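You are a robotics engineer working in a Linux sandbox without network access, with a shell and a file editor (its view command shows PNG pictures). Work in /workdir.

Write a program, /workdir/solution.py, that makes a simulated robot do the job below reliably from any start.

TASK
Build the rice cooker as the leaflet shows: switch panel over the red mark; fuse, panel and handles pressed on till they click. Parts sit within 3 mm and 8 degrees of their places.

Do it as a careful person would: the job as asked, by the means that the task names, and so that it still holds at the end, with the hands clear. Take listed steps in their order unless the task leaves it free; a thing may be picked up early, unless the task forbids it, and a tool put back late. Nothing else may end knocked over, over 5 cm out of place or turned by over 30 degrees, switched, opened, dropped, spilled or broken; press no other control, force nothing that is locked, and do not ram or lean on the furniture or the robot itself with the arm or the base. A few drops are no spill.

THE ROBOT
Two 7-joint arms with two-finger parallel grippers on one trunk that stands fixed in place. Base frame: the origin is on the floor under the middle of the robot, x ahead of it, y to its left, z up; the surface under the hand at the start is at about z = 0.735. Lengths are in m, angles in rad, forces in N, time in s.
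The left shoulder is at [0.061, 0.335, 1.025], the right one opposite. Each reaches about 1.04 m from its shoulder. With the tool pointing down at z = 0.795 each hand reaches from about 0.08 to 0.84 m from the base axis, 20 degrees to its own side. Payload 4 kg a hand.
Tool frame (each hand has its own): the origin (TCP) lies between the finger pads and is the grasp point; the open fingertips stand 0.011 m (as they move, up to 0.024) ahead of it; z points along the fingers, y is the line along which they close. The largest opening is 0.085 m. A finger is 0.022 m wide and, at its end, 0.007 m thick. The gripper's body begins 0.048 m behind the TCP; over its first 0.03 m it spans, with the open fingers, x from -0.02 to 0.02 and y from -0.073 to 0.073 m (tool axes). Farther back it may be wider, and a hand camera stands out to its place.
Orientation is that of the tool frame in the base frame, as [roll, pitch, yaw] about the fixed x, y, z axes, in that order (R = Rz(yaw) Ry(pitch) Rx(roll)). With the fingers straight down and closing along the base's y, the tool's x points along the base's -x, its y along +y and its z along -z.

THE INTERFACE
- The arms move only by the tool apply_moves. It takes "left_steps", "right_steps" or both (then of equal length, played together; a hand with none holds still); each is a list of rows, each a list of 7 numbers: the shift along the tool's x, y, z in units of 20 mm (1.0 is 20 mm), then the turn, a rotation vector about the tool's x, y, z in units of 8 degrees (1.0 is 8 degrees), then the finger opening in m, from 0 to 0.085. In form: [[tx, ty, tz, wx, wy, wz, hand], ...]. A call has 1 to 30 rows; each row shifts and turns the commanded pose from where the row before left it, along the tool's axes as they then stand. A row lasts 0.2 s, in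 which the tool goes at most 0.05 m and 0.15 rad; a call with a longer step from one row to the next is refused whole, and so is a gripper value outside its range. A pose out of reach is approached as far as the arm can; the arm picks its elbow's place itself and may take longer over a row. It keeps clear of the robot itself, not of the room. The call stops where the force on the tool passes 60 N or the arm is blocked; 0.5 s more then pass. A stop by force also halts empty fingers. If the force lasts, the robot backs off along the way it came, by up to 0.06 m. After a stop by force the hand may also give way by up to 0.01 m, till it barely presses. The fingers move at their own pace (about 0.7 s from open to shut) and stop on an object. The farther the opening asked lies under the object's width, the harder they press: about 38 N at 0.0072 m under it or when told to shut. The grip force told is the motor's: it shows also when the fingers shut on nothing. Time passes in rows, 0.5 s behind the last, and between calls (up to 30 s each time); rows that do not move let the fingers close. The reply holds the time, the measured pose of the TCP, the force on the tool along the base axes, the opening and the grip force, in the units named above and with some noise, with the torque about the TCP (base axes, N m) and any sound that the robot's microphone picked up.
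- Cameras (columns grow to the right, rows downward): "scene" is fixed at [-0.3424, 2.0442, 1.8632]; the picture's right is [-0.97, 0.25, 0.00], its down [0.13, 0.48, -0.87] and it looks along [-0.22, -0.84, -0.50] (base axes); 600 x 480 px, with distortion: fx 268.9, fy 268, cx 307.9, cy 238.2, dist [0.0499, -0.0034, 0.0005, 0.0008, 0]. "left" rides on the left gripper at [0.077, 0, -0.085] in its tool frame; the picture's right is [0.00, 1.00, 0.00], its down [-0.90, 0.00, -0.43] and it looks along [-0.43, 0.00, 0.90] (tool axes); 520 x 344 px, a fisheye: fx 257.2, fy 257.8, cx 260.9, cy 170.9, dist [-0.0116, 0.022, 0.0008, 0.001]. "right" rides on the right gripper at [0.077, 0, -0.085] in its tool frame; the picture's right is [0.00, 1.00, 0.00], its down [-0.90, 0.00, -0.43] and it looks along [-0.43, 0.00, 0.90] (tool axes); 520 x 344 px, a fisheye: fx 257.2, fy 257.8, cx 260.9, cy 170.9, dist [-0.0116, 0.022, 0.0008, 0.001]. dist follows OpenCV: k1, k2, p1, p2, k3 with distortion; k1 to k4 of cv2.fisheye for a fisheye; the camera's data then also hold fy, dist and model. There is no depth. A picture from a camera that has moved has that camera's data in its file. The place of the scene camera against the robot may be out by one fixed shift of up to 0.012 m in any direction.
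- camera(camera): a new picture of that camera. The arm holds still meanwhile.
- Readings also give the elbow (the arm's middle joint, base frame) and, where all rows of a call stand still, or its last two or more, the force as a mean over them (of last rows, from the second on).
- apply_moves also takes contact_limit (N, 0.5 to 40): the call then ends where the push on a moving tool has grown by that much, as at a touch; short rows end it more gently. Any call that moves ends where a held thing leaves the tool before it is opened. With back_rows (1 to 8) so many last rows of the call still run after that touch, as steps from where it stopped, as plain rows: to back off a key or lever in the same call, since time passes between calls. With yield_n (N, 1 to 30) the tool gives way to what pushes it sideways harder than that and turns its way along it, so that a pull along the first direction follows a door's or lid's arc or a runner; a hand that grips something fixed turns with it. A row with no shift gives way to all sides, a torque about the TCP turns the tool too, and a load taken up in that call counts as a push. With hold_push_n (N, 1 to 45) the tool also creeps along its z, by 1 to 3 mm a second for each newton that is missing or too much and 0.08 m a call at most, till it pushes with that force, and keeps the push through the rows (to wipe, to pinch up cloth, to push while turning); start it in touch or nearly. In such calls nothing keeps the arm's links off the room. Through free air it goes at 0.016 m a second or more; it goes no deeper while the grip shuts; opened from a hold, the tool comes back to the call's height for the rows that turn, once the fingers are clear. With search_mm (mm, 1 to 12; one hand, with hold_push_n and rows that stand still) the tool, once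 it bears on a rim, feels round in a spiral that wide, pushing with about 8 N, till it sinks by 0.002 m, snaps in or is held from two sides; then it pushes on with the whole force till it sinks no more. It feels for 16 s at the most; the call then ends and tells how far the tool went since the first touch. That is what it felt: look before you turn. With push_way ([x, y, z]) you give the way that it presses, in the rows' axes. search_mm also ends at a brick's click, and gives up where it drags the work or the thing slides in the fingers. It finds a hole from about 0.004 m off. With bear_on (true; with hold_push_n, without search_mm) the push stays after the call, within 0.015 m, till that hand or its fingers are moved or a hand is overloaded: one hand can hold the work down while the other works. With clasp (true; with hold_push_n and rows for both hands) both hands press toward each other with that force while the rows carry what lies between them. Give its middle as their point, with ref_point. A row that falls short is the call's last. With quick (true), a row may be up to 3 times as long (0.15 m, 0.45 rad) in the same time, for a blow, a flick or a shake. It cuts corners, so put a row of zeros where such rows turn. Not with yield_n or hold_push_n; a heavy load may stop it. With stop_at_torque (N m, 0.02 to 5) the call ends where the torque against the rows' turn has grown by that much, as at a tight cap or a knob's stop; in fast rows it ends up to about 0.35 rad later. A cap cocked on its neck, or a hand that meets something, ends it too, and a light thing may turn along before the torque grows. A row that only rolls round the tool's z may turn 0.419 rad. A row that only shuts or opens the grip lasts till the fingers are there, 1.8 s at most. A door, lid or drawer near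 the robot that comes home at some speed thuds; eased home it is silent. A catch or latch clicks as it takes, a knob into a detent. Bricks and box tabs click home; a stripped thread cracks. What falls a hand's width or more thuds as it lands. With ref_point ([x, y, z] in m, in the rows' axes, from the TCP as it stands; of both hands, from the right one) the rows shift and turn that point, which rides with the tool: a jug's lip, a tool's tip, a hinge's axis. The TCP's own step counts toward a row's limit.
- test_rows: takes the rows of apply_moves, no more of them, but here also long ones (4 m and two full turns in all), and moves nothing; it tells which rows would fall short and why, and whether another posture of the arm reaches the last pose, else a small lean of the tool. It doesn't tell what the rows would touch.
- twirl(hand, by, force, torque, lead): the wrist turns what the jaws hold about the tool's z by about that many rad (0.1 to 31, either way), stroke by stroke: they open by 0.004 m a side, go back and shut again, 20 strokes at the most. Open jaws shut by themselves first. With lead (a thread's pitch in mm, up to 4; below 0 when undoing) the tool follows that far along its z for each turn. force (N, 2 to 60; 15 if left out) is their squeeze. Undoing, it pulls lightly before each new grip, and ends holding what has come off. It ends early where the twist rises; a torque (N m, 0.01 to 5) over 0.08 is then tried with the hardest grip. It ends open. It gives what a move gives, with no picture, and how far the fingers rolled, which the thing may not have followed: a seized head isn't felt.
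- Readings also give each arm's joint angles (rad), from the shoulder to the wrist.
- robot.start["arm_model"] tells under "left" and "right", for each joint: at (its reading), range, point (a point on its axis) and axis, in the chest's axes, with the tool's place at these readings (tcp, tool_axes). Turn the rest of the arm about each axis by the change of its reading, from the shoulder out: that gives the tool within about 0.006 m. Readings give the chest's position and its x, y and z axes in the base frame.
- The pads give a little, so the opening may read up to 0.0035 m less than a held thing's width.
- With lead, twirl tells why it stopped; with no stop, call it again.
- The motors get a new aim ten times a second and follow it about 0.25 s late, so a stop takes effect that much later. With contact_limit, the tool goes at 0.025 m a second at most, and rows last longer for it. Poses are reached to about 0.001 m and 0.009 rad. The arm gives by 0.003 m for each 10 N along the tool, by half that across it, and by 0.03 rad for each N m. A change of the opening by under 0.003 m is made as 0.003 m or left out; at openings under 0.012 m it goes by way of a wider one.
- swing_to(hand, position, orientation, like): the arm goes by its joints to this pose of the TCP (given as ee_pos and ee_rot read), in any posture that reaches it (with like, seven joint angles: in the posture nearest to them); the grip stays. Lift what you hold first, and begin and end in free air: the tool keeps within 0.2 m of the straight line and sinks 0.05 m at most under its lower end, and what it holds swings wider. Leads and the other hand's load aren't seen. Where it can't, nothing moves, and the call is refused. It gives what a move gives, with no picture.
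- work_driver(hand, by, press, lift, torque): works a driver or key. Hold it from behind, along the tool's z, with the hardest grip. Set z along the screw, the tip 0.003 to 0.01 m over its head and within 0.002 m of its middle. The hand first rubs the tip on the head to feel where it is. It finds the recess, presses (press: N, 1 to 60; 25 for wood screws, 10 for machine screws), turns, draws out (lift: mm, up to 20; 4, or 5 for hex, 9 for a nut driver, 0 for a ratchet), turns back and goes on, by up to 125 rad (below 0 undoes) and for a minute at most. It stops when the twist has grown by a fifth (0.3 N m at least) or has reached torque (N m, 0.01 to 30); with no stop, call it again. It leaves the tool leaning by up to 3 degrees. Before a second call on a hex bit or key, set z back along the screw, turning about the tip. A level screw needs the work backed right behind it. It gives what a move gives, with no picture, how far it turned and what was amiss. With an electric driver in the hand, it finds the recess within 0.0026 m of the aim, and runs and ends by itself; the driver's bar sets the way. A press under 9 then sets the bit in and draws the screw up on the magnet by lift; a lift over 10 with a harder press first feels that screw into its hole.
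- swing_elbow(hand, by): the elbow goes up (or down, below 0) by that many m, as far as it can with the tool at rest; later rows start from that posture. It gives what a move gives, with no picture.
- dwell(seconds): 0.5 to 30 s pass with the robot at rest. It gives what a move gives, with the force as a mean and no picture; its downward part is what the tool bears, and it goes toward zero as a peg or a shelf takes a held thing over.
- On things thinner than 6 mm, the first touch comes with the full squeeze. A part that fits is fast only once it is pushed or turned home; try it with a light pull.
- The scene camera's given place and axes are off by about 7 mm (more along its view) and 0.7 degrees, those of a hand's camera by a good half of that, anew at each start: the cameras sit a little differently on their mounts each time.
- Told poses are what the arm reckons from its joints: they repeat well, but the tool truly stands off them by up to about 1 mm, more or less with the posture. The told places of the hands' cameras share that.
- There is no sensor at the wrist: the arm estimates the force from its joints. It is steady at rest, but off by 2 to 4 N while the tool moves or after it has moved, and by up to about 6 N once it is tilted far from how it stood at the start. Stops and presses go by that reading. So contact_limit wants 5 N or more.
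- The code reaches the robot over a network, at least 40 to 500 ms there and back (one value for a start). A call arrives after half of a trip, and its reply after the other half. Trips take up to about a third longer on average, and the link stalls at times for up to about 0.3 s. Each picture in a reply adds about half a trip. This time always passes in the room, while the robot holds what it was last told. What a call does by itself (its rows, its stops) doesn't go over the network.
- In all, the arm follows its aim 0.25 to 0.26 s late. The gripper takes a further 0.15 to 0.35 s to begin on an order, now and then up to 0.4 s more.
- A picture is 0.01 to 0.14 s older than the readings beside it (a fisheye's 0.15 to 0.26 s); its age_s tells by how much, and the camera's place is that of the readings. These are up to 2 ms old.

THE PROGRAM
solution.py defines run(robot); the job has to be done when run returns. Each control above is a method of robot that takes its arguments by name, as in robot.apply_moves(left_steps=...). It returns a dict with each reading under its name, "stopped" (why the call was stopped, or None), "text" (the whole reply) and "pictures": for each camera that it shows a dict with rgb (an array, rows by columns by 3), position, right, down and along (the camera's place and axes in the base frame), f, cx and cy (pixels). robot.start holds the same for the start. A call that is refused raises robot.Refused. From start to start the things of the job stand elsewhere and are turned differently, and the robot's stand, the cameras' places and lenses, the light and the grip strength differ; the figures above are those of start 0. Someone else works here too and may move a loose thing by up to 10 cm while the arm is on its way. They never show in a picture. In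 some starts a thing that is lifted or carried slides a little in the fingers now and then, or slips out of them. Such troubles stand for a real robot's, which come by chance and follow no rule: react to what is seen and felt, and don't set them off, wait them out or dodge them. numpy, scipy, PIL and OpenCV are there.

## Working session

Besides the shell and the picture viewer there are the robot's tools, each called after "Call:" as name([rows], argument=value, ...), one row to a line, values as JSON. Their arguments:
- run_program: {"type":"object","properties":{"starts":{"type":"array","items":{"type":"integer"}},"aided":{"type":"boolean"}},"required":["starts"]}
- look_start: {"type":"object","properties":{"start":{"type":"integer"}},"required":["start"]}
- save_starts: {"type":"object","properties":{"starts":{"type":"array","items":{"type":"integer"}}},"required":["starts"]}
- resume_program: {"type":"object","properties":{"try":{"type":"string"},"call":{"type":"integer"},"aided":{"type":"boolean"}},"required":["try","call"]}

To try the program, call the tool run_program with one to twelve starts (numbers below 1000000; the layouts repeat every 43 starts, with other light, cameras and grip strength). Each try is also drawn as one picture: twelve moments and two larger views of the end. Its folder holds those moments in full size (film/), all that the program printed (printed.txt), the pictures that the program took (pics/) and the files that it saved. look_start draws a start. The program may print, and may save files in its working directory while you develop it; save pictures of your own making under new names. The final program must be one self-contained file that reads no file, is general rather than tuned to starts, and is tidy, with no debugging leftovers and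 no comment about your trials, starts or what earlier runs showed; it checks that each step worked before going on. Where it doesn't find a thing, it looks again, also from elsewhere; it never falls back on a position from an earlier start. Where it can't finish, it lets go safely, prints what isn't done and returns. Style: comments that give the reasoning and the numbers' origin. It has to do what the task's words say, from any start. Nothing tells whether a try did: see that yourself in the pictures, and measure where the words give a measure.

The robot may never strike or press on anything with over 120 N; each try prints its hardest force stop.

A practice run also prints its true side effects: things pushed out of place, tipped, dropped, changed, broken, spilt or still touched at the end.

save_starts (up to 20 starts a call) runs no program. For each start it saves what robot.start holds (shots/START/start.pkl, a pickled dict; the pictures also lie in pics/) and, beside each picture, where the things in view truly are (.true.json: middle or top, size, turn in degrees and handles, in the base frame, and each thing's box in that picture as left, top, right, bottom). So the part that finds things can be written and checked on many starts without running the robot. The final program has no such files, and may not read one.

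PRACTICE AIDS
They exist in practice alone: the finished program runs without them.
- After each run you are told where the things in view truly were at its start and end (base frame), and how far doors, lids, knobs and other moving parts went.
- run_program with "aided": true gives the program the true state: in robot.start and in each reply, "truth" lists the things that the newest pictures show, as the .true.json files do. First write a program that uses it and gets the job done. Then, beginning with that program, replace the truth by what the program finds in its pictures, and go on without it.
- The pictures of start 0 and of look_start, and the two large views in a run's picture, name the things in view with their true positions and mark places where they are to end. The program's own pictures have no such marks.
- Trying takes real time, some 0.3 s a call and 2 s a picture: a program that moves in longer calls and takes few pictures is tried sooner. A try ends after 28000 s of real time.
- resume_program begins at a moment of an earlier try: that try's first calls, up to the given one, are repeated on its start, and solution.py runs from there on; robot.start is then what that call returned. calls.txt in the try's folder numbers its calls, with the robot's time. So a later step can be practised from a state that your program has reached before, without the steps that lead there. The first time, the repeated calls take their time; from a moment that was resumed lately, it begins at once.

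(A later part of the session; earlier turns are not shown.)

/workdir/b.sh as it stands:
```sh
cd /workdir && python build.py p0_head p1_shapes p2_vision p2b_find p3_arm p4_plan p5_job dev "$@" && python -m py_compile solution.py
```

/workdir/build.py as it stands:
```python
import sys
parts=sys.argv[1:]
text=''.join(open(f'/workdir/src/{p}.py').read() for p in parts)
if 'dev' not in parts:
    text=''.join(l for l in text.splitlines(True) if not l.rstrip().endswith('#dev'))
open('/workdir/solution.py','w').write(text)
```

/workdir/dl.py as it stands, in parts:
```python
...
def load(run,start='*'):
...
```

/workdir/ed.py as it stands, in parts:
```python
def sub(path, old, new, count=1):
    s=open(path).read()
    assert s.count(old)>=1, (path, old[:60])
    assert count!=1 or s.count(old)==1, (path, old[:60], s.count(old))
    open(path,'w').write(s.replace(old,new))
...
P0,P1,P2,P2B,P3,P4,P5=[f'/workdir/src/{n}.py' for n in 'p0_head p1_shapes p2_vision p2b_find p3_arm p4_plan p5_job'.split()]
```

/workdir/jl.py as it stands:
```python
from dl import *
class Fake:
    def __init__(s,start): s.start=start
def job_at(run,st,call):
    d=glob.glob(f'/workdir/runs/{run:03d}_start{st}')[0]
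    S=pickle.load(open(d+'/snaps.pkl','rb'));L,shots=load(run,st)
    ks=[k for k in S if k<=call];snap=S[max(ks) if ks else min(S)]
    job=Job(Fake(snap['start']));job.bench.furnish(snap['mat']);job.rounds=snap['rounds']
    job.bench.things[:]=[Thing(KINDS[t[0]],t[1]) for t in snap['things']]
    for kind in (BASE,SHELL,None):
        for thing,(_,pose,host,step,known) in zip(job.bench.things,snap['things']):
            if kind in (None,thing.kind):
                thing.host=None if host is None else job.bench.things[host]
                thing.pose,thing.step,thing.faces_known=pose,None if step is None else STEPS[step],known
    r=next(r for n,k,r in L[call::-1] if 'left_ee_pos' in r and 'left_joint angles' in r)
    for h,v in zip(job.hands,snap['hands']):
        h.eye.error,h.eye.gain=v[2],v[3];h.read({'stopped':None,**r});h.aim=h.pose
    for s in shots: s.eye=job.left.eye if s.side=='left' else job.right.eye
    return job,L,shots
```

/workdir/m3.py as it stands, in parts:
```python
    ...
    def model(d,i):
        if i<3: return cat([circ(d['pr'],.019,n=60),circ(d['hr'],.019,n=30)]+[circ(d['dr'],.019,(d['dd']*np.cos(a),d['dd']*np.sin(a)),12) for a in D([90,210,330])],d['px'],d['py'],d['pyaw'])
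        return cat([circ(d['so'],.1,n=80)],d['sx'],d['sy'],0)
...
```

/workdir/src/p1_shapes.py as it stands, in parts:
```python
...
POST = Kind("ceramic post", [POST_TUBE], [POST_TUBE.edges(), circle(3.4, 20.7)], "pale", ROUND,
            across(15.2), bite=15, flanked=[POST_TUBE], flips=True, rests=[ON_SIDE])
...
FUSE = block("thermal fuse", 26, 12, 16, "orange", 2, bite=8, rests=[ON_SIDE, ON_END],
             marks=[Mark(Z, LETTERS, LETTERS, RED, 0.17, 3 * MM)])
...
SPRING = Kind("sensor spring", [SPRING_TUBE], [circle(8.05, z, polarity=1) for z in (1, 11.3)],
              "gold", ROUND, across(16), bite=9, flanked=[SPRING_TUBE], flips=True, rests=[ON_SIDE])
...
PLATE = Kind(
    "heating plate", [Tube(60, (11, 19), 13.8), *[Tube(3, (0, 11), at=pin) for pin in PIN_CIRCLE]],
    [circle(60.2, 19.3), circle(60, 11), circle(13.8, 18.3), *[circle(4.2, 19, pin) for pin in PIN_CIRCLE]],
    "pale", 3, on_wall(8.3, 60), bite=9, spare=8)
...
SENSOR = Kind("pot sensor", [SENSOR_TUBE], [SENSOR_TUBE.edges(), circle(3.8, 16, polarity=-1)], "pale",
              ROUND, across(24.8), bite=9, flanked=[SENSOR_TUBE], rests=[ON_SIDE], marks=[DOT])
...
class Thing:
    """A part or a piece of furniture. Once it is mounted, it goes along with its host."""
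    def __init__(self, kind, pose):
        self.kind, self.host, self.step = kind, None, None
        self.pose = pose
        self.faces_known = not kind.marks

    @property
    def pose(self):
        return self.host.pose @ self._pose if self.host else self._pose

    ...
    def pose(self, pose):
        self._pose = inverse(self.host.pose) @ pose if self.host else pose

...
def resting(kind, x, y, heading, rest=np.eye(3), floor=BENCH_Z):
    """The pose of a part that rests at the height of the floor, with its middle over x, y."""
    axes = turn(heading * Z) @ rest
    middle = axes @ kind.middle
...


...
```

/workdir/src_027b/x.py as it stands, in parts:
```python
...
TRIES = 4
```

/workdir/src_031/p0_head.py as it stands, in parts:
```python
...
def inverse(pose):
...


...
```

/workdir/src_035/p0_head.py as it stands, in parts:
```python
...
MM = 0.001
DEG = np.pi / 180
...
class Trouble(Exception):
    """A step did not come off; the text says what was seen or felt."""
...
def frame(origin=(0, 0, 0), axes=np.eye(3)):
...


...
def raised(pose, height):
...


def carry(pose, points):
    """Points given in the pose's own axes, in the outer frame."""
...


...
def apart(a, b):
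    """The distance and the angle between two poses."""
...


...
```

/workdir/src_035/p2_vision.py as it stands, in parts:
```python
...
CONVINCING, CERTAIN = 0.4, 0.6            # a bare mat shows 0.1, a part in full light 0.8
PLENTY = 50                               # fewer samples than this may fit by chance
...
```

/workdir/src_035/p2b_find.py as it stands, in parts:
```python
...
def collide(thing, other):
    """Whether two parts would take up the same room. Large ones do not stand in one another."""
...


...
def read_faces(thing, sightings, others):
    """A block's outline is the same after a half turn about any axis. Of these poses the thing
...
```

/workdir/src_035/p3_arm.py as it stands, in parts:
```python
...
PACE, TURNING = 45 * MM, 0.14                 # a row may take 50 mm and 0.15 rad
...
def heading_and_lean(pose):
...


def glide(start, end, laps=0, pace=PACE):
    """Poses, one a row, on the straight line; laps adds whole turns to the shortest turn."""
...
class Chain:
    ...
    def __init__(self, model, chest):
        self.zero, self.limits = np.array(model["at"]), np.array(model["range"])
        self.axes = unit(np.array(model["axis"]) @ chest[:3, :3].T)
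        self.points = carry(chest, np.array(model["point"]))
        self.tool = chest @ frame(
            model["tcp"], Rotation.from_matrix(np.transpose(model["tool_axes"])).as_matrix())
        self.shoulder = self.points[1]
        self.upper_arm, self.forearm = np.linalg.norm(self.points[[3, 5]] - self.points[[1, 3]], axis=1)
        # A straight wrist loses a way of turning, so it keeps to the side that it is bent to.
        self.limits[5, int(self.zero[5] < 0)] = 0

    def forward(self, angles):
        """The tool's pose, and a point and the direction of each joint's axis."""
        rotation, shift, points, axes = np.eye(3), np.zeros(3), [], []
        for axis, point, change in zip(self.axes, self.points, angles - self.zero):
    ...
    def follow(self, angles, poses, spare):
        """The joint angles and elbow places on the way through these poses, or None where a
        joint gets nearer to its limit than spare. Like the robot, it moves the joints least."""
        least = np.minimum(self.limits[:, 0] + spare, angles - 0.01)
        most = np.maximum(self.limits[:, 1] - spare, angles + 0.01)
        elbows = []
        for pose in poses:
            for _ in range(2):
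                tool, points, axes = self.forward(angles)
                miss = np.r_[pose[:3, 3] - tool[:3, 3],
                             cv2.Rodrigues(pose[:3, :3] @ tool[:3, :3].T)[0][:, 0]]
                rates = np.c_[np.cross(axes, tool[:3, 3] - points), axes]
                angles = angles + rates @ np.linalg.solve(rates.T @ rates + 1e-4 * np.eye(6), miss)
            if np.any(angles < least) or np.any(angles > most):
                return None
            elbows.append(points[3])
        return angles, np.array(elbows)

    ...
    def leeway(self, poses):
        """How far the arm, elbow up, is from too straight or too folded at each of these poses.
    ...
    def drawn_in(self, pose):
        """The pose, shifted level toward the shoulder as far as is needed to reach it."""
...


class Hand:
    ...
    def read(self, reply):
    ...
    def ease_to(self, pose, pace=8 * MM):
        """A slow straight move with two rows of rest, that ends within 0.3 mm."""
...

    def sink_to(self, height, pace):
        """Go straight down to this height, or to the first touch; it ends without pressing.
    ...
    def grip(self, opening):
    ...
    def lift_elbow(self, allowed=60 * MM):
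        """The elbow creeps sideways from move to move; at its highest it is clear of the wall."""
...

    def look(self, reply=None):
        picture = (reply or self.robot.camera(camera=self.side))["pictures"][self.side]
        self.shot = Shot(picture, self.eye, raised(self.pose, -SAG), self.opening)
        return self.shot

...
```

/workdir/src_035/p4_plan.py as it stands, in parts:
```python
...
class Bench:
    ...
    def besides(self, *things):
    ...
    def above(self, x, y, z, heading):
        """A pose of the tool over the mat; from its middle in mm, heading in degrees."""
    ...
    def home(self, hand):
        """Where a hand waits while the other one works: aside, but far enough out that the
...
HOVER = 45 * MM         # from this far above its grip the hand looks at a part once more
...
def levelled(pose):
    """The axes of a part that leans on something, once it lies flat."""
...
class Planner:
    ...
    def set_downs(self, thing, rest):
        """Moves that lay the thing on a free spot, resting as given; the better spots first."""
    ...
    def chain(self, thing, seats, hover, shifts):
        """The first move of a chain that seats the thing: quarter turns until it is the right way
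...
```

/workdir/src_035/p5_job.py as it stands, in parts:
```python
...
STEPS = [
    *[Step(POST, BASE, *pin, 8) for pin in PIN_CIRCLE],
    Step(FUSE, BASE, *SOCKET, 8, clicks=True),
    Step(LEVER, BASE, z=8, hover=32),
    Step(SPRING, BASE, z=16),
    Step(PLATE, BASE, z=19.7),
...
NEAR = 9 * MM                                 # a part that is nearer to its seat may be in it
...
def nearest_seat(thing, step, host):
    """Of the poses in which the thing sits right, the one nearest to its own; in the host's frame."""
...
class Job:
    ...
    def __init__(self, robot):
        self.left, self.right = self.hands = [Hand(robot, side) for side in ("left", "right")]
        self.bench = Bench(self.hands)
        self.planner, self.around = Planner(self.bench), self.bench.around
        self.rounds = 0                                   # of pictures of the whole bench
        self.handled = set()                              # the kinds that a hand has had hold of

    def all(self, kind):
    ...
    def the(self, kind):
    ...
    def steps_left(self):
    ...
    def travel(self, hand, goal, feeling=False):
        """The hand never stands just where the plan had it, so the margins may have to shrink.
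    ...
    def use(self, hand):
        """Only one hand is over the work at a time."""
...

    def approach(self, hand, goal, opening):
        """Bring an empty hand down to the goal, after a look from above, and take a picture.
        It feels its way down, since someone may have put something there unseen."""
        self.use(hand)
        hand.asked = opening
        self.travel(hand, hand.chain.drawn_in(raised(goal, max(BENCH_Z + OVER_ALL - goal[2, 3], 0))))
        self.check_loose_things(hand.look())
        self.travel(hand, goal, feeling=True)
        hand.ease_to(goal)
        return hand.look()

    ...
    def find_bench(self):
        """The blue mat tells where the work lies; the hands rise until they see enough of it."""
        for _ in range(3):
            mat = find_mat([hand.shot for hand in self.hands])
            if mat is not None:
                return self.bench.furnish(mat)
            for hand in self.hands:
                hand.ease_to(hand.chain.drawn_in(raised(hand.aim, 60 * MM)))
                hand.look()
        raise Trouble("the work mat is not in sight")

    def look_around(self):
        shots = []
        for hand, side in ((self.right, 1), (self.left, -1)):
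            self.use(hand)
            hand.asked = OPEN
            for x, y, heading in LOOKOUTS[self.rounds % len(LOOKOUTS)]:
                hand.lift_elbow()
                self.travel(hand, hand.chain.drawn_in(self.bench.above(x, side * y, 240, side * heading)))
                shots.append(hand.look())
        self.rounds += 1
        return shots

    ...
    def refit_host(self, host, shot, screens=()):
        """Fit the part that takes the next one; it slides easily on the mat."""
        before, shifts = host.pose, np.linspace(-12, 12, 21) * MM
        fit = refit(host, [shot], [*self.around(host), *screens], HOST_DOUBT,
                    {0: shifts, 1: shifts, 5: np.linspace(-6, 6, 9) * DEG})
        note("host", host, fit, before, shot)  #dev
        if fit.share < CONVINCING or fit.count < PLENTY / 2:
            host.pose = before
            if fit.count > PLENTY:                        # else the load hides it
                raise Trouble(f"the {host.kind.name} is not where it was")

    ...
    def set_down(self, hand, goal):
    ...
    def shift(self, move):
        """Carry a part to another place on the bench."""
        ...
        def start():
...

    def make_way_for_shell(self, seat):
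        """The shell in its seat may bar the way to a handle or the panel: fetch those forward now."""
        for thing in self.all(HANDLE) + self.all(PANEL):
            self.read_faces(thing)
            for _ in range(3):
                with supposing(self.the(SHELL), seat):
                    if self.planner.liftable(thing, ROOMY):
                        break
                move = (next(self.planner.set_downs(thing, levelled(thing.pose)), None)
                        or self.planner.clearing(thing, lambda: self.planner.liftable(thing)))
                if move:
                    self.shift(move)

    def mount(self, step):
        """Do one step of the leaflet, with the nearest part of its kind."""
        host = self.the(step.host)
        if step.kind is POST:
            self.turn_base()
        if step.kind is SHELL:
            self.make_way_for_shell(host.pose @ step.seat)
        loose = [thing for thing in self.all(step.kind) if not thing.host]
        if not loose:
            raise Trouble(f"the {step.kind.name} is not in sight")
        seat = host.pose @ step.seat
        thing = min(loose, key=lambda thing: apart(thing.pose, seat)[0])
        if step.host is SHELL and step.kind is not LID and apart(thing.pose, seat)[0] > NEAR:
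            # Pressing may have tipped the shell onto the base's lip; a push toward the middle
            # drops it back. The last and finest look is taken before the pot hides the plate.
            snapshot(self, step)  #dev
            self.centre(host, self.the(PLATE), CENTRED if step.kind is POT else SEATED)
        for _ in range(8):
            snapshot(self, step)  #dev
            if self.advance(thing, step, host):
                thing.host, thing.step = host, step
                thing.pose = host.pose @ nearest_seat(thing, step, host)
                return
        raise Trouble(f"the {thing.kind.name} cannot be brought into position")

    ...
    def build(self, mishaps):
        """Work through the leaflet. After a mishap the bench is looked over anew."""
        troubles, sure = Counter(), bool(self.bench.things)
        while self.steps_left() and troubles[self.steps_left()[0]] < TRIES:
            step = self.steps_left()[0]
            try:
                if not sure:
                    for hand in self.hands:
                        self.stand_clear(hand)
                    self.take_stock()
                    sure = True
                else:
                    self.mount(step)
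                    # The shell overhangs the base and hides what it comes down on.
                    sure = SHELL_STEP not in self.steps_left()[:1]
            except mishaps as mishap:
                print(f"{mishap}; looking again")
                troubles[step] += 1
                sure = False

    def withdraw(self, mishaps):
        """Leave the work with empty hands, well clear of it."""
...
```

```bash
cd /workdir && cat > t88.py <<'EOF'
from jl import *
job,L,shots=job_at(37,264,212)
h=job.left; b=job.bench
fuse=job.the(FUSE); fuse.pose=resting(FUSE,.362,-.110,120*DEG,np.eye(3))
print(h.angles,h.chain.limits.T, heading_and_lean(h.aim), h.chain.leeway(h.aim))
for n,k,r in L[176:212]:
    if 'left_joint angles' in r: print(n,np.round(r['left_joint angles'],2),np.round(r['left_elbow'],2), r['text'][-0:0])
goal=b.home(h)
for laps in (0,1,-1):
    ps=[h.chain.drawn_in(p) for p in glide(h.aim,goal,laps)]
    a=h.angles
    for i,p in enumerate(ps):
        r=h.chain.follow(a,[p],-9); a=r[0]
        if i%3==0 or i==len(ps)-1: print(laps,i,np.round(a,2))
EOF
python t88.py
```

```text
[ 1.29   0.859 -0.209  1.372 -2.262 -1.417  0.792] [[-3.0543 -2.1991 -3.0543  0.0349 -3.0543  0.     -3.0543]
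 [ 3.0543  2.1991  3.0543  2.5307  3.0543  2.042   3.0543]] (np.float64(-2.619907907240972), array([ 0.3874, -0.6828,  0.    ])) 0.07551897666725477
apply_moves [ 0.58  0.5   1.12  2.   -0.54  0.98 -0.76] [0.24 0.22 1.39] 
apply_moves [ 0.58  0.5   1.12  2.   -0.54  0.98 -0.76] [0.24 0.22 1.39] 
apply_moves [ 0.58  0.5   1.12  2.   -0.54  0.98 -0.76] [0.24 0.22 1.39] 
apply_moves [ 0.98  0.64  0.58  2.1  -1.63  0.99 -0.71] [0.21 0.12 1.36] 
apply_moves [ 0.98  0.64  0.58  2.1  -1.63  0.99 -0.71] [0.21 0.12 1.36] 
apply_moves [ 0.95  0.82  0.53  2.12 -1.82  1.04 -0.5 ] [0.25 0.08 1.31] 
apply_moves [ 0.96  0.82  0.53  2.13 -1.84  1.04 -0.48] [0.24 0.08 1.31] 
apply_moves [ 0.95  0.86  0.52  2.14 -1.91  1.04 -0.44] [0.25 0.07 1.3 ] 
apply_moves [ 0.94  0.94  0.5   2.14 -1.97  1.07 -0.36] [0.27 0.06 1.27] 
apply_moves [ 0.94  0.94  0.5   2.14 -1.97  1.07 -0.36] [0.27 0.06 1.27] 
apply_moves [ 0.94  0.88  0.5   2.14 -1.92  1.05 -0.42] [0.26 0.07 1.29] 
apply_moves [ 1.24  1.02 -0.3   1.4  -2.14 -1.36  0.62] [ 0.18 -0.01  1.25] 
apply_moves [ 1.24  1.02 -0.3   1.4  -2.14 -1.36  0.62] [ 0.18 -0.01  1.25] 
apply_moves [ 1.25  1.08 -0.29  1.4  -2.12 -1.32  0.58] [ 0.18 -0.02  1.23] 
apply_moves [ 1.25  1.1  -0.28  1.39 -2.11 -1.31  0.56] [ 0.18 -0.02  1.22] 
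apply_moves [ 1.25  1.1  -0.28  1.39 -2.11 -1.31  0.56] [ 0.18 -0.02  1.22] 
apply_moves [ 1.25  1.1  -0.29  1.39 -2.11 -1.31  0.57] [ 0.18 -0.02  1.22] 
apply_moves [ 1.24  1.02 -0.31  1.4  -2.14 -1.36  0.62] [ 0.18 -0.01  1.25] 
apply_moves [ 1.24  1.02 -0.31  1.4  -2.14 -1.36  0.62] [ 0.18 -0.01  1.25] 
swing_elbow [ 1.31  1.   -0.17  1.4  -2.23 -1.29  0.67] [ 0.16 -0.01  1.25] 
swing_elbow [ 1.31  1.   -0.17  1.4  -2.23 -1.29  0.67] [ 0.16 -0.01  1.25] 
swing_elbow [ 1.31  1.   -0.17  1.4  -2.23 -1.29  0.67] [ 0.16 -0.01  1.25] 
swing_elbow [ 1.31  1.   -0.17  1.4  -2.23 -1.29  0.67] [ 0.16 -0.01  1.25] 
apply_moves [ 1.3   0.93 -0.19  1.4  -2.25 -1.35  0.73] [0.16 0.01 1.28] 
swing_elbow [ 1.3   0.93 -0.19  1.4  -2.25 -1.35  0.73] [0.16 0.01 1.28] 
swing_elbow [ 1.3   0.93 -0.19  1.4  -2.25 -1.35  0.73] [0.16 0.01 1.28] 
swing_elbow [ 1.3   0.93 -0.19  1.4  -2.25 -1.35  0.73] [0.16 0.01 1.28] 
apply_moves [ 1.29  0.86 -0.21  1.37 -2.26 -1.42  0.79] [0.15 0.03 1.3 ] 
0 0 [ 1.23  0.77 -0.22  1.53 -2.28 -1.31  0.71]
0 3 [ 1.01  0.51 -0.22  1.9  -2.33 -1.01  0.57]
0 6 [ 0.69  0.31 -0.18  2.14 -2.46 -0.74  0.71]
0 9 [ 0.23  0.21 -0.15  2.19 -2.79 -0.63  1.22]
0 12 [-0.18  0.28 -0.09  2.06 -3.07 -0.76  1.68]
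0 13 [-0.27  0.33 -0.06  1.97 -3.12 -0.84  1.76]
1 0 [ 1.29  0.83 -0.19  1.41 -2.28 -1.38  0.67]
1 3 [ 1.28  0.76 -0.13  1.53 -2.33 -1.28  0.31]
1 6 [ 1.28  0.69 -0.06  1.63 -2.37 -1.18 -0.04]
1 9 [ 1.29  0.63  0.01  1.73 -2.42 -1.08 -0.37]
1 12 [ 1.29  0.57  0.09  1.82 -2.46 -0.99 -0.69]
1 15 [ 1.3   0.51  0.17  1.9  -2.51 -0.9  -0.99]
1 18 [ 1.31  0.46  0.26  1.97 -2.56 -0.82 -1.27]
1 21 [ 1.31  0.41  0.35  2.04 -2.62 -0.75 -1.54]
1 24 [ 1.31  0.37  0.45  2.1  -2.68 -0.68 -1.79]
1 27 [ 1.29  0.34  0.54  2.14 -2.76 -0.63 -2.01]
1 30 [ 1.27  0.3   0.63  2.18 -2.85 -0.59 -2.21]
1 33 [ 1.24  0.28  0.71  2.21 -2.95 -0.57 -2.39]
1 36 [ 1.19  0.26  0.79  2.22 -3.06 -0.57 -2.55]
1 39 [ 1.13  0.26  0.86  2.22 -3.18 -0.58 -2.71]
1 42 [ 1.06  0.27  0.94  2.21 -3.3  -0.61 -2.85]
1 45 [ 0.99  0.3   1.01  2.19 -3.42 -0.66 -3.  ]
1 48 [ 0.91  0.35  1.08  2.16 -3.53 -0.74 -3.17]
1 51 [ 0.83  0.41  1.15  2.12 -3.63 -0.83 -3.35]
1 54 [ 0.74  0.49  1.22  2.06 -3.72 -0.94 -3.55]
1 57 [ 0.65  0.59  1.28  2.   -3.8  -1.06 -3.78]
-1 0 [ 1.26  0.83 -0.24  1.42 -2.25 -1.39  0.9 ]
-1 3 [ 1.15  0.75 -0.33  1.57 -2.23 -1.33  1.23]
-1 6 [ 1.02  0.68 -0.41  1.7  -2.21 -1.26  1.57]
-1 9 [ 0.89  0.62 -0.5   1.81 -2.19 -1.2   1.94]
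-1 12 [ 0.73  0.56 -0.59  1.92 -2.18 -1.13  2.33]
-1 15 [ 0.56  0.51 -0.68  2.   -2.18 -1.07  2.75]
-1 18 [ 0.37  0.47 -0.77  2.08 -2.19 -1.    3.2 ]
-1 21 [ 0.15  0.43 -0.87  2.13 -2.2  -0.94  3.67]
-1 24 [-0.09  0.42 -0.98  2.16 -2.23 -0.9   4.17]
-1 27 [-0.35  0.44 -1.12  2.18 -2.24 -0.88  4.68]
-1 30 [-0.59  0.51 -1.26  2.17 -2.24 -0.92  5.17]
-1 33 [-0.78  0.62 -1.39  2.14 -2.21 -1.01  5.64]
-1 36 [-0.92  0.75 -1.49  2.1  -2.18 -1.14  6.09]
-1 39 [-1.01  0.88 -1.57  2.03 -2.15 -1.28  6.55]
-1 42 [-1.08  1.01 -1.64  1.95 -2.12 -1.43  7.  ]
```

```bash
cd /workdir && python - <<'EOF'
import pickle,numpy as np
L=pickle.load(open('/workdir/runs/037_start267/log.pkl','rb'))
prev=None
for c,(n,kw,r) in enumerate(L):
    if n!='camera' or c<270: continue
    d={t['name'].split()[-1]:[round(v*1000) for v in t['centre'][:2]]+[t['yaw']] for t in r['truth'] if t['name'].split()[-1] in('base','plate','shell','pot','lid') and abs(t['centre'][0]-.61)<.02 and abs(t['centre'][1]+.105)<.02}
    s={**(prev or {}),**d}
    if s!=prev: print(c,s)
    prev=s
EOF
grep -n "host\|centre" runs/037_start267/dev.txt | tail -32 | cut -c1-120
```

```text
276 {'base': [615, -105, -90.0], 'plate': [616, -105, 151.0]}
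376 {'base': [615, -105, -90.0], 'plate': [616, -105, 151.0], 'shell': [608, -104, -89.0]}
383 {'base': [615, -105, -90.0], 'plate': [616, -105, 151.0], 'shell': [607, -105, -89.0]}
462 {'base': [615, -105, -90.0], 'plate': [616, -105, 151.0], 'shell': [607, -104, -88.0]}
506 {'base': [615, -105, -90.0], 'plate': [616, -105, 151.0], 'shell': [607, -105, -88.0]}
624 {'base': [615, -105, -90.0], 'plate': [616, -105, 151.0], 'shell': [608, -105, -88.0]}
652 {'base': [615, -105, -90.0], 'plate': [616, -105, 151.0], 'shell': [608, -105, -88.0], 'pot': [617, -105, 179.0]}
660 {'base': [615, -105, -90.0], 'plate': [616, -105, 151.0], 'shell': [607, -105, -88.0], 'pot': [618, -107, 179.0]}
684 {'base': [615, -105, -90.0], 'plate': [616, -105, 151.0], 'shell': [607, -105, -88.0], 'pot': [617, -105, 179.0]}
715 {'base': [615, -105, -90.0], 'plate': [616, -105, 151.0], 'shell': [607, -105, -88.0], 'pot': [617, -105, 179.0], 'lid': [617, -104, -8.0]}
722 {'base': [615, -105, -90.0], 'plate': [616, -105, 151.0], 'shell': [608, -105, -88.0], 'pot': [618, -104, 178.0], 'lid': [621, -105, -6.0]}
730 {'base': [615, -105, -90.0], 'plate': [616, -105, 151.0], 'shell': [608, -105, -88.0], 'pot': [618, -104, 178.0], 'lid': [616, -104, -7.0]}
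211:  [514] host plate 0.90/180 d[ 0.2 -0.5  0. ] r[ 0.   0.  -0.2] | t-e [-1.3  0.7 -0.2] tilt 0
212:  centre shell [ 0.4 -0.2] [0.3 0.1] [ 0.3 -0. ]
242:  [587] host shell 0.69/118 d[-1.1  0.7  0. ] r[0.  0.  0.2] | t-e [0.5 0.5 0. ] tilt 0
248:  [609] host shell 0.72/78 d[ 0.3 -0.3  0. ] r[0. 0. 0.] | t-e [0.2 0.7 0. ] tilt 0
255:  [627] host shell 0.96/311 d[1.6 0.7 0. ] r[0.  0.  0.2] | t-e [-0.4  0.1  0. ] tilt 0
256:  [627] host plate 0.99/167 d[0.2 0.7 0. ] r[0.  0.  0.3] | t-e [-1.5  0.  -0.2] tilt 0
258:  [632] host shell 0.95/304 d[ 0.5 -0.8  0. ] r[ 0.  0. -0.] | t-e [-0.9  0.8  0. ] tilt 0
259:  [632] host plate 0.95/166 d[ 0.4 -0.5  0. ] r[ 0.   0.  -0.1] | t-e [-1.9  0.5 -0.2] tilt 0
260:  centre shell [-0.4 -0.3] [-0.5  0. ] [-0.5 -0.1]
263:  [637] host shell 0.91/363 d[-0.8  0.8  0. ] r[0.  0.  0.2] | t-e [-0.2  0.1  0. ] tilt 0
268:  [652] host shell 0.91/299 d[ 0.5 -0.4  0. ] r[0.  0.  0.2] | t-e [-0.7  0.5  0. ] tilt 0
270:  [660] host shell 0.86/308 d[-0.6  0.3  0. ] r[ 0.   0.  -0.3] | t-e [-1.   0.2  0. ] tilt 0
273:  [665] host pot 0.93/270 d[ 0.5 -1.3  0. ] r[0. 0. 0.] | t-e [-0.8 -0.1 -0.7] tilt 0
274:  [665] host shell 1.00/42 d[ 0.2 -0.1  0. ] r[0.  0.  0.2] | t-e [-1.3  0.3  0. ] tilt 0
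276:  [670] host pot 0.91/270 d[ 0.4 -0.2  0. ] r[0. 0. 0.] | t-e [-1.3  0.1 -0.7] tilt 0
277:  [670] host shell 1.00/65 d[ 0.4 -0.5  0. ] r[ 0.  0. -0.] | t-e [-1.7  0.8  0. ] tilt 0
278:  centre inner pot [-1.1  1.9] [-1.1  1.6] [-1.1  1.8]
280:  [677] host pot 0.77/189 d[-0.9  0.7  0. ] r[0. 0. 0.] | t-e [-0.4 -0.6 -0.7] tilt 0
283:  [687] host pot 0.94/270 d[-0.7  1.4  0. ] r[0. 0. 0.] | t-e [-0.7 -0.  -0.7] tilt 0
284:  [687] host shell 0.91/46 d[-0.5  1.1  0. ] r[0.  0.  0.2] | t-e [-1.1 -0.3  0. ] tilt 0
286:  [692] host pot 0.92/270 d[ 0.7 -0.1  0. ] r[0. 0. 0.] | t-e [-1.4  0.1 -0.7] tilt 0
287:  [692] host shell 1.00/40 d[ 0.7 -0.8  0. ] r[ 0.   0.  -0.2] | t-e [-1.8  0.5  0. ] tilt 0
288:  centre inner pot [-0.1  0.6] [-0.2 -0.1] [-0.2  0.3]
291:  [697] host shell 0.85/439 d[ 0.5 -0.1  0. ] r[0. 0. 0.] | t-e [-2.3  0.6  0. ] tilt 0
296:  [715] host shell 0.58/33 d[3.  0.8 0. ] r[0.  0.  1.4] | t-e [-5.3  0.1  0. ] tilt 0
299:  [722] host shell 0.94/82 d[-3.  -0.8  0. ] r[ 0.   0.  -1.3] | t-e [-1.3  0.7  0. ] tilt 0
303:  [730] host shell 0.94/176 d[0.  0.5 0. ] r[ 0.   0.  -0.2] | t-e [-1.3  0.2  0. ] tilt 0
306:  [736] host lid 0.97/145 d[-0.4 -0.2  0. ] r[ 0.  0. -0.] | t-e [-1.4  0.6  0. ] tilt 0
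307:  [736] host shell 0.90/67 d[-0.6  0.1  0. ] r[ 0.   0.  -0.1] | t-e [-0.6  0.1  0. ] tilt 0
309:  [741] host lid 0.94/145 d[ 0.4 -0.3  0. ] r[0. 0. 0.] | t-e [-1.8  0.9  0. ] tilt 0
310:  [741] host shell 1.00/54 d[ 0.2 -0.6  0. ] r[ 0.  0. -0.] | t-e [-0.8  0.7  0. ] tilt 0
311:  centre lid [ 0.8 -0.2] [ 0.5 -0.5] [ 0.6 -0.4]
```

```bash
cd /workdir && cat runs/03[1-7]_*/dev.txt | python -c "
import sys,re,numpy as np
R=[]
for l in sys.stdin:
    m=re.match(r'\s+\[\d+\] host (\w+) ([\d.]+)/(\d+) d\[([^\]]*)\] r\[([^\]]*)\] \| t-e \[([^\]]*)\]',l)
    if m:
        d=np.array(m[4].split(),float);e=np.array(m[6].split(),float)
        R.append((m[1],float(m[2]),int(m[3]),np.hypot(*d[:2]),np.hypot(*e[:2]),np.hypot(*(e+d)[:2])))
print(len(R))
for lo,hi in((0,25),(25,40),(40,50),(50,70),(70,100),(100,200),(200,9999)):
  for a,b in((0,.4),(.4,.6),(.6,.75),(.75,.9),(.9,1.1)):
    S=[r for r in R if lo<=r[2]<hi and a<=r[1]<b]
    if S: print(lo,hi,a,b,len(S),'err after mean %.2f max %.1f | before mean %.2f max %.1f'%(np.mean([r[4] for r in S]),max(r[4] for r in S),np.mean([r[5] for r in S]),max(r[5] for r in S)))
"

```

```text
3284
0 25 0.4 0.6 1 err after mean 1.36 max 1.4 | before mean 1.12 max 1.1
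25 40 0.4 0.6 6 err after mean 2.05 max 5.3 | before mean 0.90 max 2.5
25 40 0.6 0.75 2 err after mean 0.79 max 1.1 | before mean 0.69 max 1.2
25 40 0.75 0.9 4 err after mean 1.03 max 1.6 | before mean 1.35 max 1.7
25 40 0.9 1.1 9 err after mean 0.93 max 1.4 | before mean 0.96 max 1.4
40 50 0.75 0.9 3 err after mean 0.69 max 1.2 | before mean 0.92 max 1.2
40 50 0.9 1.1 30 err after mean 0.63 max 1.9 | before mean 0.82 max 1.9
50 70 0.4 0.6 1 err after mean 0.89 max 0.9 | before mean 0.54 max 0.5
50 70 0.6 0.75 51 err after mean 0.86 max 3.2 | before mean 0.79 max 3.2
50 70 0.75 0.9 164 err after mean 0.55 max 2.8 | before mean 0.58 max 1.7
50 70 0.9 1.1 239 err after mean 0.62 max 1.9 | before mean 0.58 max 1.9
70 100 0.4 0.6 7 err after mean 1.28 max 3.3 | before mean 0.98 max 2.1
70 100 0.6 0.75 27 err after mean 0.96 max 2.9 | before mean 1.03 max 2.9
70 100 0.75 0.9 45 err after mean 1.06 max 2.6 | before mean 0.93 max 2.7
70 100 0.9 1.1 139 err after mean 0.78 max 1.9 | before mean 0.79 max 4.3
100 200 0 0.4 4 err after mean 9.76 max 32.7 | before mean 324.00 max 1293.4
100 200 0.4 0.6 21 err after mean 1.17 max 2.8 | before mean 1.06 max 2.6
100 200 0.6 0.75 115 err after mean 0.84 max 3.7 | before mean 0.85 max 2.2
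100 200 0.75 0.9 296 err after mean 0.83 max 3.1 | before mean 0.86 max 3.1
100 200 0.9 1.1 552 err after mean 0.68 max 2.3 | before mean 0.88 max 4.1
200 9999 0 0.4 6 err after mean 2.93 max 4.6 | before mean 2.69 max 7.4
200 9999 0.4 0.6 47 err after mean 1.77 max 3.9 | before mean 1.58 max 3.0
200 9999 0.6 0.75 160 err after mean 0.97 max 2.8 | before mean 1.03 max 2.9
200 9999 0.75 0.9 878 err after mean 0.85 max 2.6 | before mean 0.86 max 4.2
200 9999 0.9 1.1 477 err after mean 0.75 max 3.1 | before mean 0.93 max 6.5
```

```bash
cd /workdir && cat ed.py && cat > e24.py <<'EOF'
from ed import *
sub(P3,'''        # A straight wrist loses a way of turning, so it keeps to the side that it is bent to.
        self.limits[5, int(self.zero[5] < 0)] = 0
''','')
sub(P3,'''        least = np.minimum(self.limits[:, 0] + spare, angles - 0.01)
        most = np.maximum(self.limits[:, 1] - spare, angles + 0.01)
''','''        # A straight wrist loses a way of turning, so it keeps to the side that it is bent to.
        limits = self.limits.copy()
        limits[5, int(angles[5] < 0)] = 0
        least = np.minimum(limits[:, 0] + spare, angles - 0.01)
        most = np.maximum(limits[:, 1] - spare, angles + 0.01)
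''')
sub(P3,'''    def look(self, reply=None):''','''    def swing_to(self, pose):
        """Go there by the joints, into the posture that is most like the one at the start."""
        angles = Rotation.from_matrix(pose[:3, :3]).as_euler("xyz")
        self.read(self.robot.swing_to(hand=self.side, position=pose[:3, 3].tolist(),
                                      orientation=angles.tolist(), like=self.chain.zero.tolist()))
        self.aim = self.pose

    def look(self, reply=None):''')
sub(P5,'''    def approach(self, hand, goal, opening):''','''    def limber(self, hand):
        """Bring an empty arm into its best posture. A wrist that has turned over on the way is
        swung back high over the mat, because the tool may stray by 0.2 m meanwhile."""
        if hand.angles[5] * hand.chain.zero[5] < 0:
            self.use(hand)
            high = frame(carry(self.bench.mat, (-0.12, 0, 0.3)), self.bench.home(hand)[:3, :3])
            hand.ease_to(hand.chain.drawn_in(raised(hand.aim, high[2, 3] - hand.aim[2, 3])), PACE)
            hand.ease_to(frame(high[:3, 3], hand.aim[:3, :3]), PACE)
            hand.swing_to(high)
            print("  limber", np.round(hand.angles, 2))  #dev
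        hand.lift_elbow()

    def approach(self, hand, goal, opening):''')
sub(P5,'''                hand.lift_elbow()
                self.travel(hand, hand.chain.drawn_in(self.bench.above(''','''                self.limber(hand)
                self.travel(hand, hand.chain.drawn_in(self.bench.above(''')
sub(P5,'''        shots = []
        for hand, side in ((self.right, 1), (self.left, -1)):
            self.use(hand)
''','''        shots = []
        self.limber(self.left)
        for hand, side in ((self.right, 1), (self.left, -1)):
            self.use(hand)
''')
sub(P5,'''        for hand in self.hands:
            hand.lift_elbow()
        self.read_faces(thing)''','''        for hand in self.hands:
            self.limber(hand)
        self.read_faces(thing)''')
sub(P5,'''        if fit.share < CONVINCING or fit.count < PLENTY / 2:
            host.pose = before
''','''        # With few samples, it takes three in four to rule out chance.
        if fit.share < (CONVINCING if fit.count > PLENTY else 0.75) or fit.count < PLENTY / 2:
            host.pose = before
''')
sub(P5,'''    def make_way_for_shell(self, seat):''','''    def uncover(self, plate):
        """The plate has fallen on the work and may have knocked one of the tall parts askew. It is
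        laid aside, and they count as loose until they have been seen in their seats again."""
        move = next(self.planner.set_downs(plate, levelled(plate.pose)), None)
        if move:
            self.shift(move)
            for part in self.all(POST) + self.all(SPRING):
                part.join(None, None, part.pose)
        return bool(move)

    def pluck(self, step, host):
        """A small round part that sits askew on its seat fits no model. So the fingers close there
        from wide apart, and lay on the bench what they get; the bare pins are under 10 mm wide."""
        thing = Thing(step.kind, raised(host.pose @ step.seat, step.drop + 3 * MM))
        self.bench.things = self.bench.besides(*(other for other in self.all(step.kind) if not other.host))
        move = next(self.planner.set_downs(thing, np.eye(3)), None)
        if move:
            hand, pick = move.hand, thing.pose @ move.grip.pose
            self.approach(hand, raised(pick, HOVER), move.grip.opening + 14 * MM)
            hand.sink_to(pick[2, 3], 3 * MM)
            hand.grip(3 * MM)
            print("  pluck", hand.opening)  #dev
            if hand.opening > 10.5 * MM:
                self.bench.things.append(thing)
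                hand.load, hand.hold = thing, inverse(move.grip.pose)
                hand.width, hand.origin = hand.opening, move.goal
                hand.ease_to(raised(pick, 20 * MM), 4 * MM)
                self.set_down(hand, move.goal)
        raise Trouble(f"the {step.kind.name} was not upright in its seat")

    def make_way_for_shell(self, seat):''')
sub(P5,'''        loose = [thing for thing in self.all(step.kind) if not thing.host]
        if not loose:
            raise Trouble(f"the {step.kind.name} is not in sight")
        seat = host.pose @ step.seat
        thing = min(loose, key=lambda thing: apart(thing.pose, seat)[0])
''','''        seat = host.pose @ step.seat
        thing = min((thing for thing in self.all(step.kind) if not thing.host),
                    key=lambda thing: apart(thing.pose, seat)[0], default=None)
        if (step.kind in (POST, SPRING, SENSOR) and step.kind in self.handled and self.troubles[step] in (2, 4)
                and (thing is None or apart(thing.pose, seat)[0] < 2 * NEAR)):
            self.pluck(step, host)
        if thing is None:
            raise Trouble(f"the {step.kind.name} is not in sight")
        if step.kind is PLATE and collide(thing, host) and apart(thing.pose, seat)[0] > NEAR:
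            if self.uncover(thing):
                return
''')
sub(P5,'''                thing.host, thing.step = host, step
                thing.pose = host.pose @ nearest_seat(thing, step, host)
                return
''','''                return thing.join(host, step, host.pose @ nearest_seat(thing, step, host))
''')
sub(P5,'''        troubles, sure = Counter(), bool(self.bench.things)
        while self.steps_left() and troubles[self.steps_left()[0]] < TRIES:''','''        sure = bool(self.bench.things)
        while self.steps_left() and self.troubles[self.steps_left()[0]] < TRIES:''')
sub(P5,'''                troubles[step] += 1''','''                self.troubles[step] += 1''')
sub(P5,'''        self.handled = set()   ''','''        self.troubles = Counter()                         # for each step
        self.handled = set()   ''')
sub(P1,'''        self.kind, self.host, self.step = kind, None, None
        self.pose = pose
        self.faces_known = not kind.marks
''','''        self.kind, self.faces_known = kind, not kind.marks
        self.join(None, None, pose)

    def join(self, host, step, pose):
        """From now on it sits on this host, or on none, by this step of the leaflet."""
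        self.host, self.step = host, step
        self.pose = pose
''')
EOF
python e24.py && cat src/x.py && cat resume.txt; python - <<'EOF'
import pickle
for r in ('037_start262','037_start264'):
    print(sorted(pickle.load(open(f'/workdir/runs/{r}/snaps.pkl','rb')))[:14])
EOF
```

```text
def sub(path, old, new, count=1):
    s=open(path).read()
    assert s.count(old)>=1, (path, old[:60])
    assert count!=1 or s.count(old)==1, (path, old[:60], s.count(old))
    open(path,'w').write(s.replace(old,new))
def between(path, start, end, new):
    s=open(path).read(); a=s.index(start); b=s.index(end,a)
    open(path,'w').write(s[:a]+new+s[b:])
P0,P1,P2,P2B,P3,P4,P5=[f'/workdir/src/{n}.py' for n in 'p0_head p1_shapes p2_vision p2b_find p3_arm p4_plan p5_job'.split()]

RESUME = tuple(eval(open("/workdir/resume.txt").read()))
_press = Job.press_home


class Done(Exception):
    pass


def press(self, hand, host):
    p0 = hand.pose[:3, 3].copy()
    def show(tag, r):
        print("EXP", tag, np.round((r[hand.side + "_ee_pos"] - p0) / MM, 1), r[hand.side + "_ft_force"], r[hand.side + "_opening"], r["stopped"])
    def rows(n, dz=0, opening=None, **kw):
        v = hand.pose[2, :3] * dz / 20 / n
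        return hand.robot.apply_moves(**{hand.side + "_steps": [[*map(float, v), 0, 0, 0, float(opening or hand.asked)]] * n}, **kw)
    _press(self, hand, host)
    show("pressed", SPY.last)
    show("dwell", hand.robot.dwell(seconds=0.5))
    show("dwell", hand.robot.dwell(seconds=2))
    show("still", rows(2))
    show("up 0.2", rows(2, 0.2))
    show("up 2", rows(2, 2))
    show("up 2", rows(2, 2))
    show("open", rows(2, 0, 0.052))
    show("up 1", rows(2, 1, 0.052))
    show("up 10", rows(2, 10, 0.052))
    raise Done


Job.press_home = press


def experiment(job, steps):
    with suppress(Done):
        job.mount(steps[0])
("027_start173", 334)
[24, 48, 73, 97, 131, 162, 204, 229, 255, 293, 317, 348, 396, 457]
[20, 44, 70, 104, 130, 163, 199]
```

```bash
cd /workdir && cat > src/x.py <<'EOF'

RESUME = tuple(eval(open("/workdir/resume.txt").read()))


def experiment(job, steps):
    job.handled = {step.kind for step in STEPS[:STEPS.index(steps[0]) + 1]}
    stop = STEPS[STEPS.index(steps[0]) + (2 if steps[0].kind is PLATE else 1):]
    del STEPS[STEPS.index(stop[0]):]
    job.build((Trouble,))
    job.withdraw((Trouble,))
EOF
echo '("037_start262", 293)' > resume.txt; sh b.sh x
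```

```text
(no output)
```

Call:
resume_program(try="037_start262", call=293, aided=true)

```text
start 262: the program ran to its end; ended at 1081 s after 301 calls; force stops 0; side effects: none; picture: runs/038_start262/film.png
truly, at the start (base frame, m): rice cooker base middle [0.659, -0.142, 0.748], turned -96.0 degrees; ceramic post middle [0.605, -0.006, 0.746], turned 8.0 degrees; ceramic post middle [0.523, -0.007, 0.746], turned -91.0 degrees; ceramic post middle [0.455, -0.049, 0.746], turned -43.0 degrees; switch arm middle [0.44, -0.19, 0.739], turned -30.0 degrees; sensor spring middle [0.792, -0.131, 0.741], turned 58.0 degrees; heating plate middle [0.508, 0.124, 0.745], turned -146.0 degrees; pot sensor middle [0.81, -0.295, 0.743], turned 108.0 degrees; rice cooker shell middle [0.751, 0.08, 0.785], turned -90.0 degrees; inner pot middle [0.738, -0.428, 0.78], turned -95.0 degrees; rice cooker lid middle [0.463, -0.388, 0.756], turned -140.0 degrees; switch panel middle [0.517, -0.215, 0.743], turned 54.0 degrees; side handle middle [0.527, -0.118, 0.744], turned -25.0 degrees; side handle middle [0.732, -0.288, 0.744], turned 139.0 degrees; steel thumb nut middle [0.53, 0.263, 0.741], turned -90.0 degrees; steel thumb nut middle [0.585, 0.263, 0.741], turned -90.0 degrees
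truly, at the end (base frame, m): rice cooker base middle [0.66, -0.142, 0.748], turned -96.0 degrees; ceramic post middle [0.702, -0.146, 0.754], turned 0.0 degrees; ceramic post middle [0.643, -0.104, 0.754], turned -96.0 degrees; ceramic post middle [0.635, -0.176, 0.754], turned -49.0 degrees; switch arm middle [0.632, -0.139, 0.747], turned -96.0 degrees; sensor spring middle [0.66, -0.142, 0.757], turned 77.0 degrees; heating plate middle [0.66, -0.142, 0.764], turned -96.0 degrees; pot sensor middle [0.659, -0.142, 0.771], turned 103.0 degrees; rice cooker shell middle [0.751, 0.08, 0.785], turned -90.0 degrees; inner pot middle [0.738, -0.428, 0.78], turned -95.0 degrees; rice cooker lid middle [0.463, -0.388, 0.756], turned -140.0 degrees; thermal fuse middle [0.678, -0.182, 0.751], turned -96.0 degrees; switch panel middle [0.517, -0.215, 0.743], turned 54.0 degrees; side handle middle [0.527, -0.118, 0.744], turned -25.0 degrees; side handle middle [0.732, -0.288, 0.744], turned 139.0 degrees; motor end bell middle [0.575, 0.343, 0.754], turned 0.0 degrees
end 594 1081 left 0
```

```bash
cd /workdir && cut -c1-140 runs/038_start262/dev.txt | grep -v "check\|host base"; echo '("037_start264", 199)' > resume.txt
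```

```text
[293] t=538 heating plate down right w52 [668. -95. 767.] h107 l9 -> [410.   5. 735.] h107 l0
  [301] loose plate 0.85/177 d[0.6 0.2 0. ] r[ 0.   0.  -0.2] | t-e [-0.4 -0.1  0.2] tilt 8
  [306] load plate 0.86/120 d[-0.6  0.3  0.3] r[ 0.5 -0.7 -0.5] | t-e [ 0.6 -0.  -0.5] tilt 8
  [311] load plate 0.87/119 d[-0.3  0.1  0.5] r[ 0.6  0.  -0.3] | t-e [ 1.1  0.1 -1.1] tilt 0
  lower -0.1 False
  [317] loose plate 0.81/181 d[ 0. -1.  0.] r[ 0.   0.  -0.2] | t-e [-0.   0.   0.5] tilt 0
  [326] seat post 0.95/63 d[0.4 0.7 0. ] r[0. 0. 0.] | t-e [-0.2 -0.3  0. ] tilt 0
  [333] seat post 0.95/63 d[0.2 0.8 0. ] r[0. 0. 0.] | t-e [-0.5 -1.1  0. ] tilt 0
  [340] seat post 0.88/64 d[0.5 0.4 0. ] r[0. 0. 0.] | t-e [-1.2 -0.2  0. ] tilt 0
  [347] seat spring 0.34/50 d[1.7 1.1 0. ] r[0. 0. 0.] | t-e [1.7 0.8 4. ] tilt 44
[347] t=625 sensor spring SEAT right w16 [ 662. -141.  757.] h159 l0 -> [ 661. -142.  751.] h159 l0
  [354] loose spring 0.60/43 d[1.5 3.  0. ] r[0. 0. 0.] | t-e [ 0.2 -2.2  4. ] tilt 44
the fingers did not close on the sensor spring; looking again
   still shell [   0.84 1445.  ]
  [380] still base 0.79/3081 d[-0.5  0.   0. ] r[ 0.   0.  -0.1] | t-e [-0.1 -0.2  0. ] tilt 0
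   still inner pot [  0.86 754.  ]
   still lid [  0.97 547.  ]
   still switch panel [  0.96 585.  ]
   still side handle [  0.94 438.  ]
   still side handle [  0.86 378.  ]
   still pot sensor [  0.81 231.  ]
   still sensor spring [  0.55 231.  ]
   still heating plate [  0.83 949.  ]
  search sensor spring [(0.54, 662, -138, 757, 0), (0.28, 404, 7, 741, 0), (0.18, 479, -184, 743, 90), (0.17, 479, -123, 743, 90)]
   still shell [   0.84 1637.  ]
  [399] still base 0.81/3139 d[ 0. -0.  0.] r[0. 0. 0.] | t-e [-0.1 -0.1  0. ] tilt 0
   still inner pot [   0.82 1035.  ]
   still lid [  0.97 709.  ]
   still switch panel [  0.89 562.  ]
   still side handle [  0.86 468.  ]
   still side handle [  0.9 430. ]
   still pot sensor [  0.8 403. ]
   still heating plate [  0.83 967.  ]
  search sensor spring [(0.61, 662, -138, 757, 0), (0.34, 872, -408, 743, 90), (0.19, 475, -474, 743, 90), (0.16, 404, 7, 741, 0)]
  found sensor spring 0.61 [ 662. -138.  757.] [0. 0. 1.]
  [405] seat spring 0.65/48 d[-0.1  2.   0. ] r[0. 0. 0.] | t-e [1.7 1.5 4. ] tilt 44
[405] t=742 heating plate SEAT right w52 [410.   3. 745.] h92 l0 -> [ 660. -142.  755.] h54 l0
  [413] loose plate 0.79/178 d[0.1 1.  0. ] r[ 0.  0. -0.] | t-e [-0.2  0.   0.5] tilt 0
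  [418] load plate 0.88/121 d[-0.5  0.3  0.7] r[ 0.1 -0.5 -0.2] | t-e [ 0.5  0.1 -0.5] tilt 0
  [423] load plate 0.88/122 d[ 0.3  0.1 -0.2] r[-0.5  0.3  0.1] | t-e [ 0.3 -0.2 -0.5] tilt 0
  lower 5.9 True
  [429] load plate 0.85/122 d[ 0.1 -0.  -0. ] r[-0.1  0.1  0.1] | t-e [ 0.  -0.1 -0.1] tilt 0
  slide 0
  lower 5.9 True
  lower 5.7 True
  lower 6.0 True
  lower 5.7 True
  lower 5.6 True
  lower 5.6 True
  lower 5.5 True
  lower 5.7 True
  lower 5.2 True
  [459] load plate 0.86/122 d[-0. -0.  0.] r[ 0.1  0.  -0. ] | t-e [ 0.4 -0.5 -0.1] tilt 0
  slide 0
  lower 6.0 True
  lower 5.5 True
  lower 4.9 True
  lower 5.2 True
  lower 5.2 True
  lower 4.9 True
  lower 5.5 True
  lower 4.7 True
  lower 5.5 True
  lower 4.7 True
  lower 5.4 True
  lower 4.4 True
  lower 4.9 True
  lower 4.4 True
the heating plate does not go into its seat; looking again
   still shell [   0.84 1483.  ]
  [530] still base 0.75/3187 d[-0.5 -0.2  0. ] r[ 0.   0.  -0.3] | t-e [-0.  -0.2  0. ] tilt 0
   still inner pot [  0.81 741.  ]
   still lid [  0.93 578.  ]
   still switch panel [  0.95 585.  ]
   still side handle [  0.96 423.  ]
   still side handle [  0.88 389.  ]
   still pot sensor [  0.77 230.  ]
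   still heating plate [  0.84 976.  ]
[530] t=955 heating plate SEAT right w52 [411.   4. 745.] h93 l0 -> [ 660. -142.  755.] h54 l0
  [537] loose plate 0.80/179 d[-0.3  0.1  0. ] r[-0.  -0.   0.1] | t-e [ 0.3 -0.4  0.5] tilt 0
  [542] load plate 0.89/122 d[-1.3  0.2  0.5] r[ 0.1 -0.4 -0.6] | t-e [ 0.7  0.7 -0.8] tilt 0
  [547] load plate 0.85/122 d[ 0.3 -0.  -0.1] r[-0.5  0.2  0. ] | t-e [ 0.2 -0.3 -0.3] tilt 0
  lower 4.8 True
  [553] load plate 0.88/122 d[ 0.   0.  -0.1] r[ 0.   0.1 -0. ] | t-e [0.1 0.4 0.1] tilt 1
  slide 0
  lower 4.6 True
  lower 4.1 True
  trial [-0.9  0. ]
  [562] seat plate 0.80/178 d[-0.6 -0.6  0. ] r[ 0.   0.  -0.2] | t-e [-0.1  0.4 -0.2] tilt 0
  [570] loose sensor 0.79/85 d[-0.  -0.3  0. ] r[0. 0. 0.] | t-e [ 0.1 -0.   0. ] tilt 0
    mark [0. 0. 0.] [0. 0. 1.] 11.9 1.04
    mark [0. 0. 1.] [0. 0. 1.] 11.9 1.04
  faces True z agree 1.0 y agree -0.3
[570] t=1037 pot sensor SEAT right w25 [ 810. -295.  743.] h-150 l14 -> [ 661. -142.  768.] h-156 l14
  [577] loose sensor 0.87/83 d[ 0.1 -0.3  0. ] r[0. 0. 0.] | t-e [0.  0.2 0. ] tilt 0
  [582] load sensor 0.73/83 d[-0.  -0.3 -0. ] r[-0. -0. -0.] | t-e [ 0.4 -0.3 -0.1] tilt 1
  [586] load sensor 0.73/83 d[-0.  -0.3 -0. ] r[ 0.   0.  -0.1] | t-e [ 0.  -0.1  0.7] tilt 1
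  lower 0.1 True
  [592] seat sensor 0.95/75 d[-0.1  0.3  0. ] r[0. 0. 0.] | t-e [-0.5  0.4  0. ] tilt 0
```

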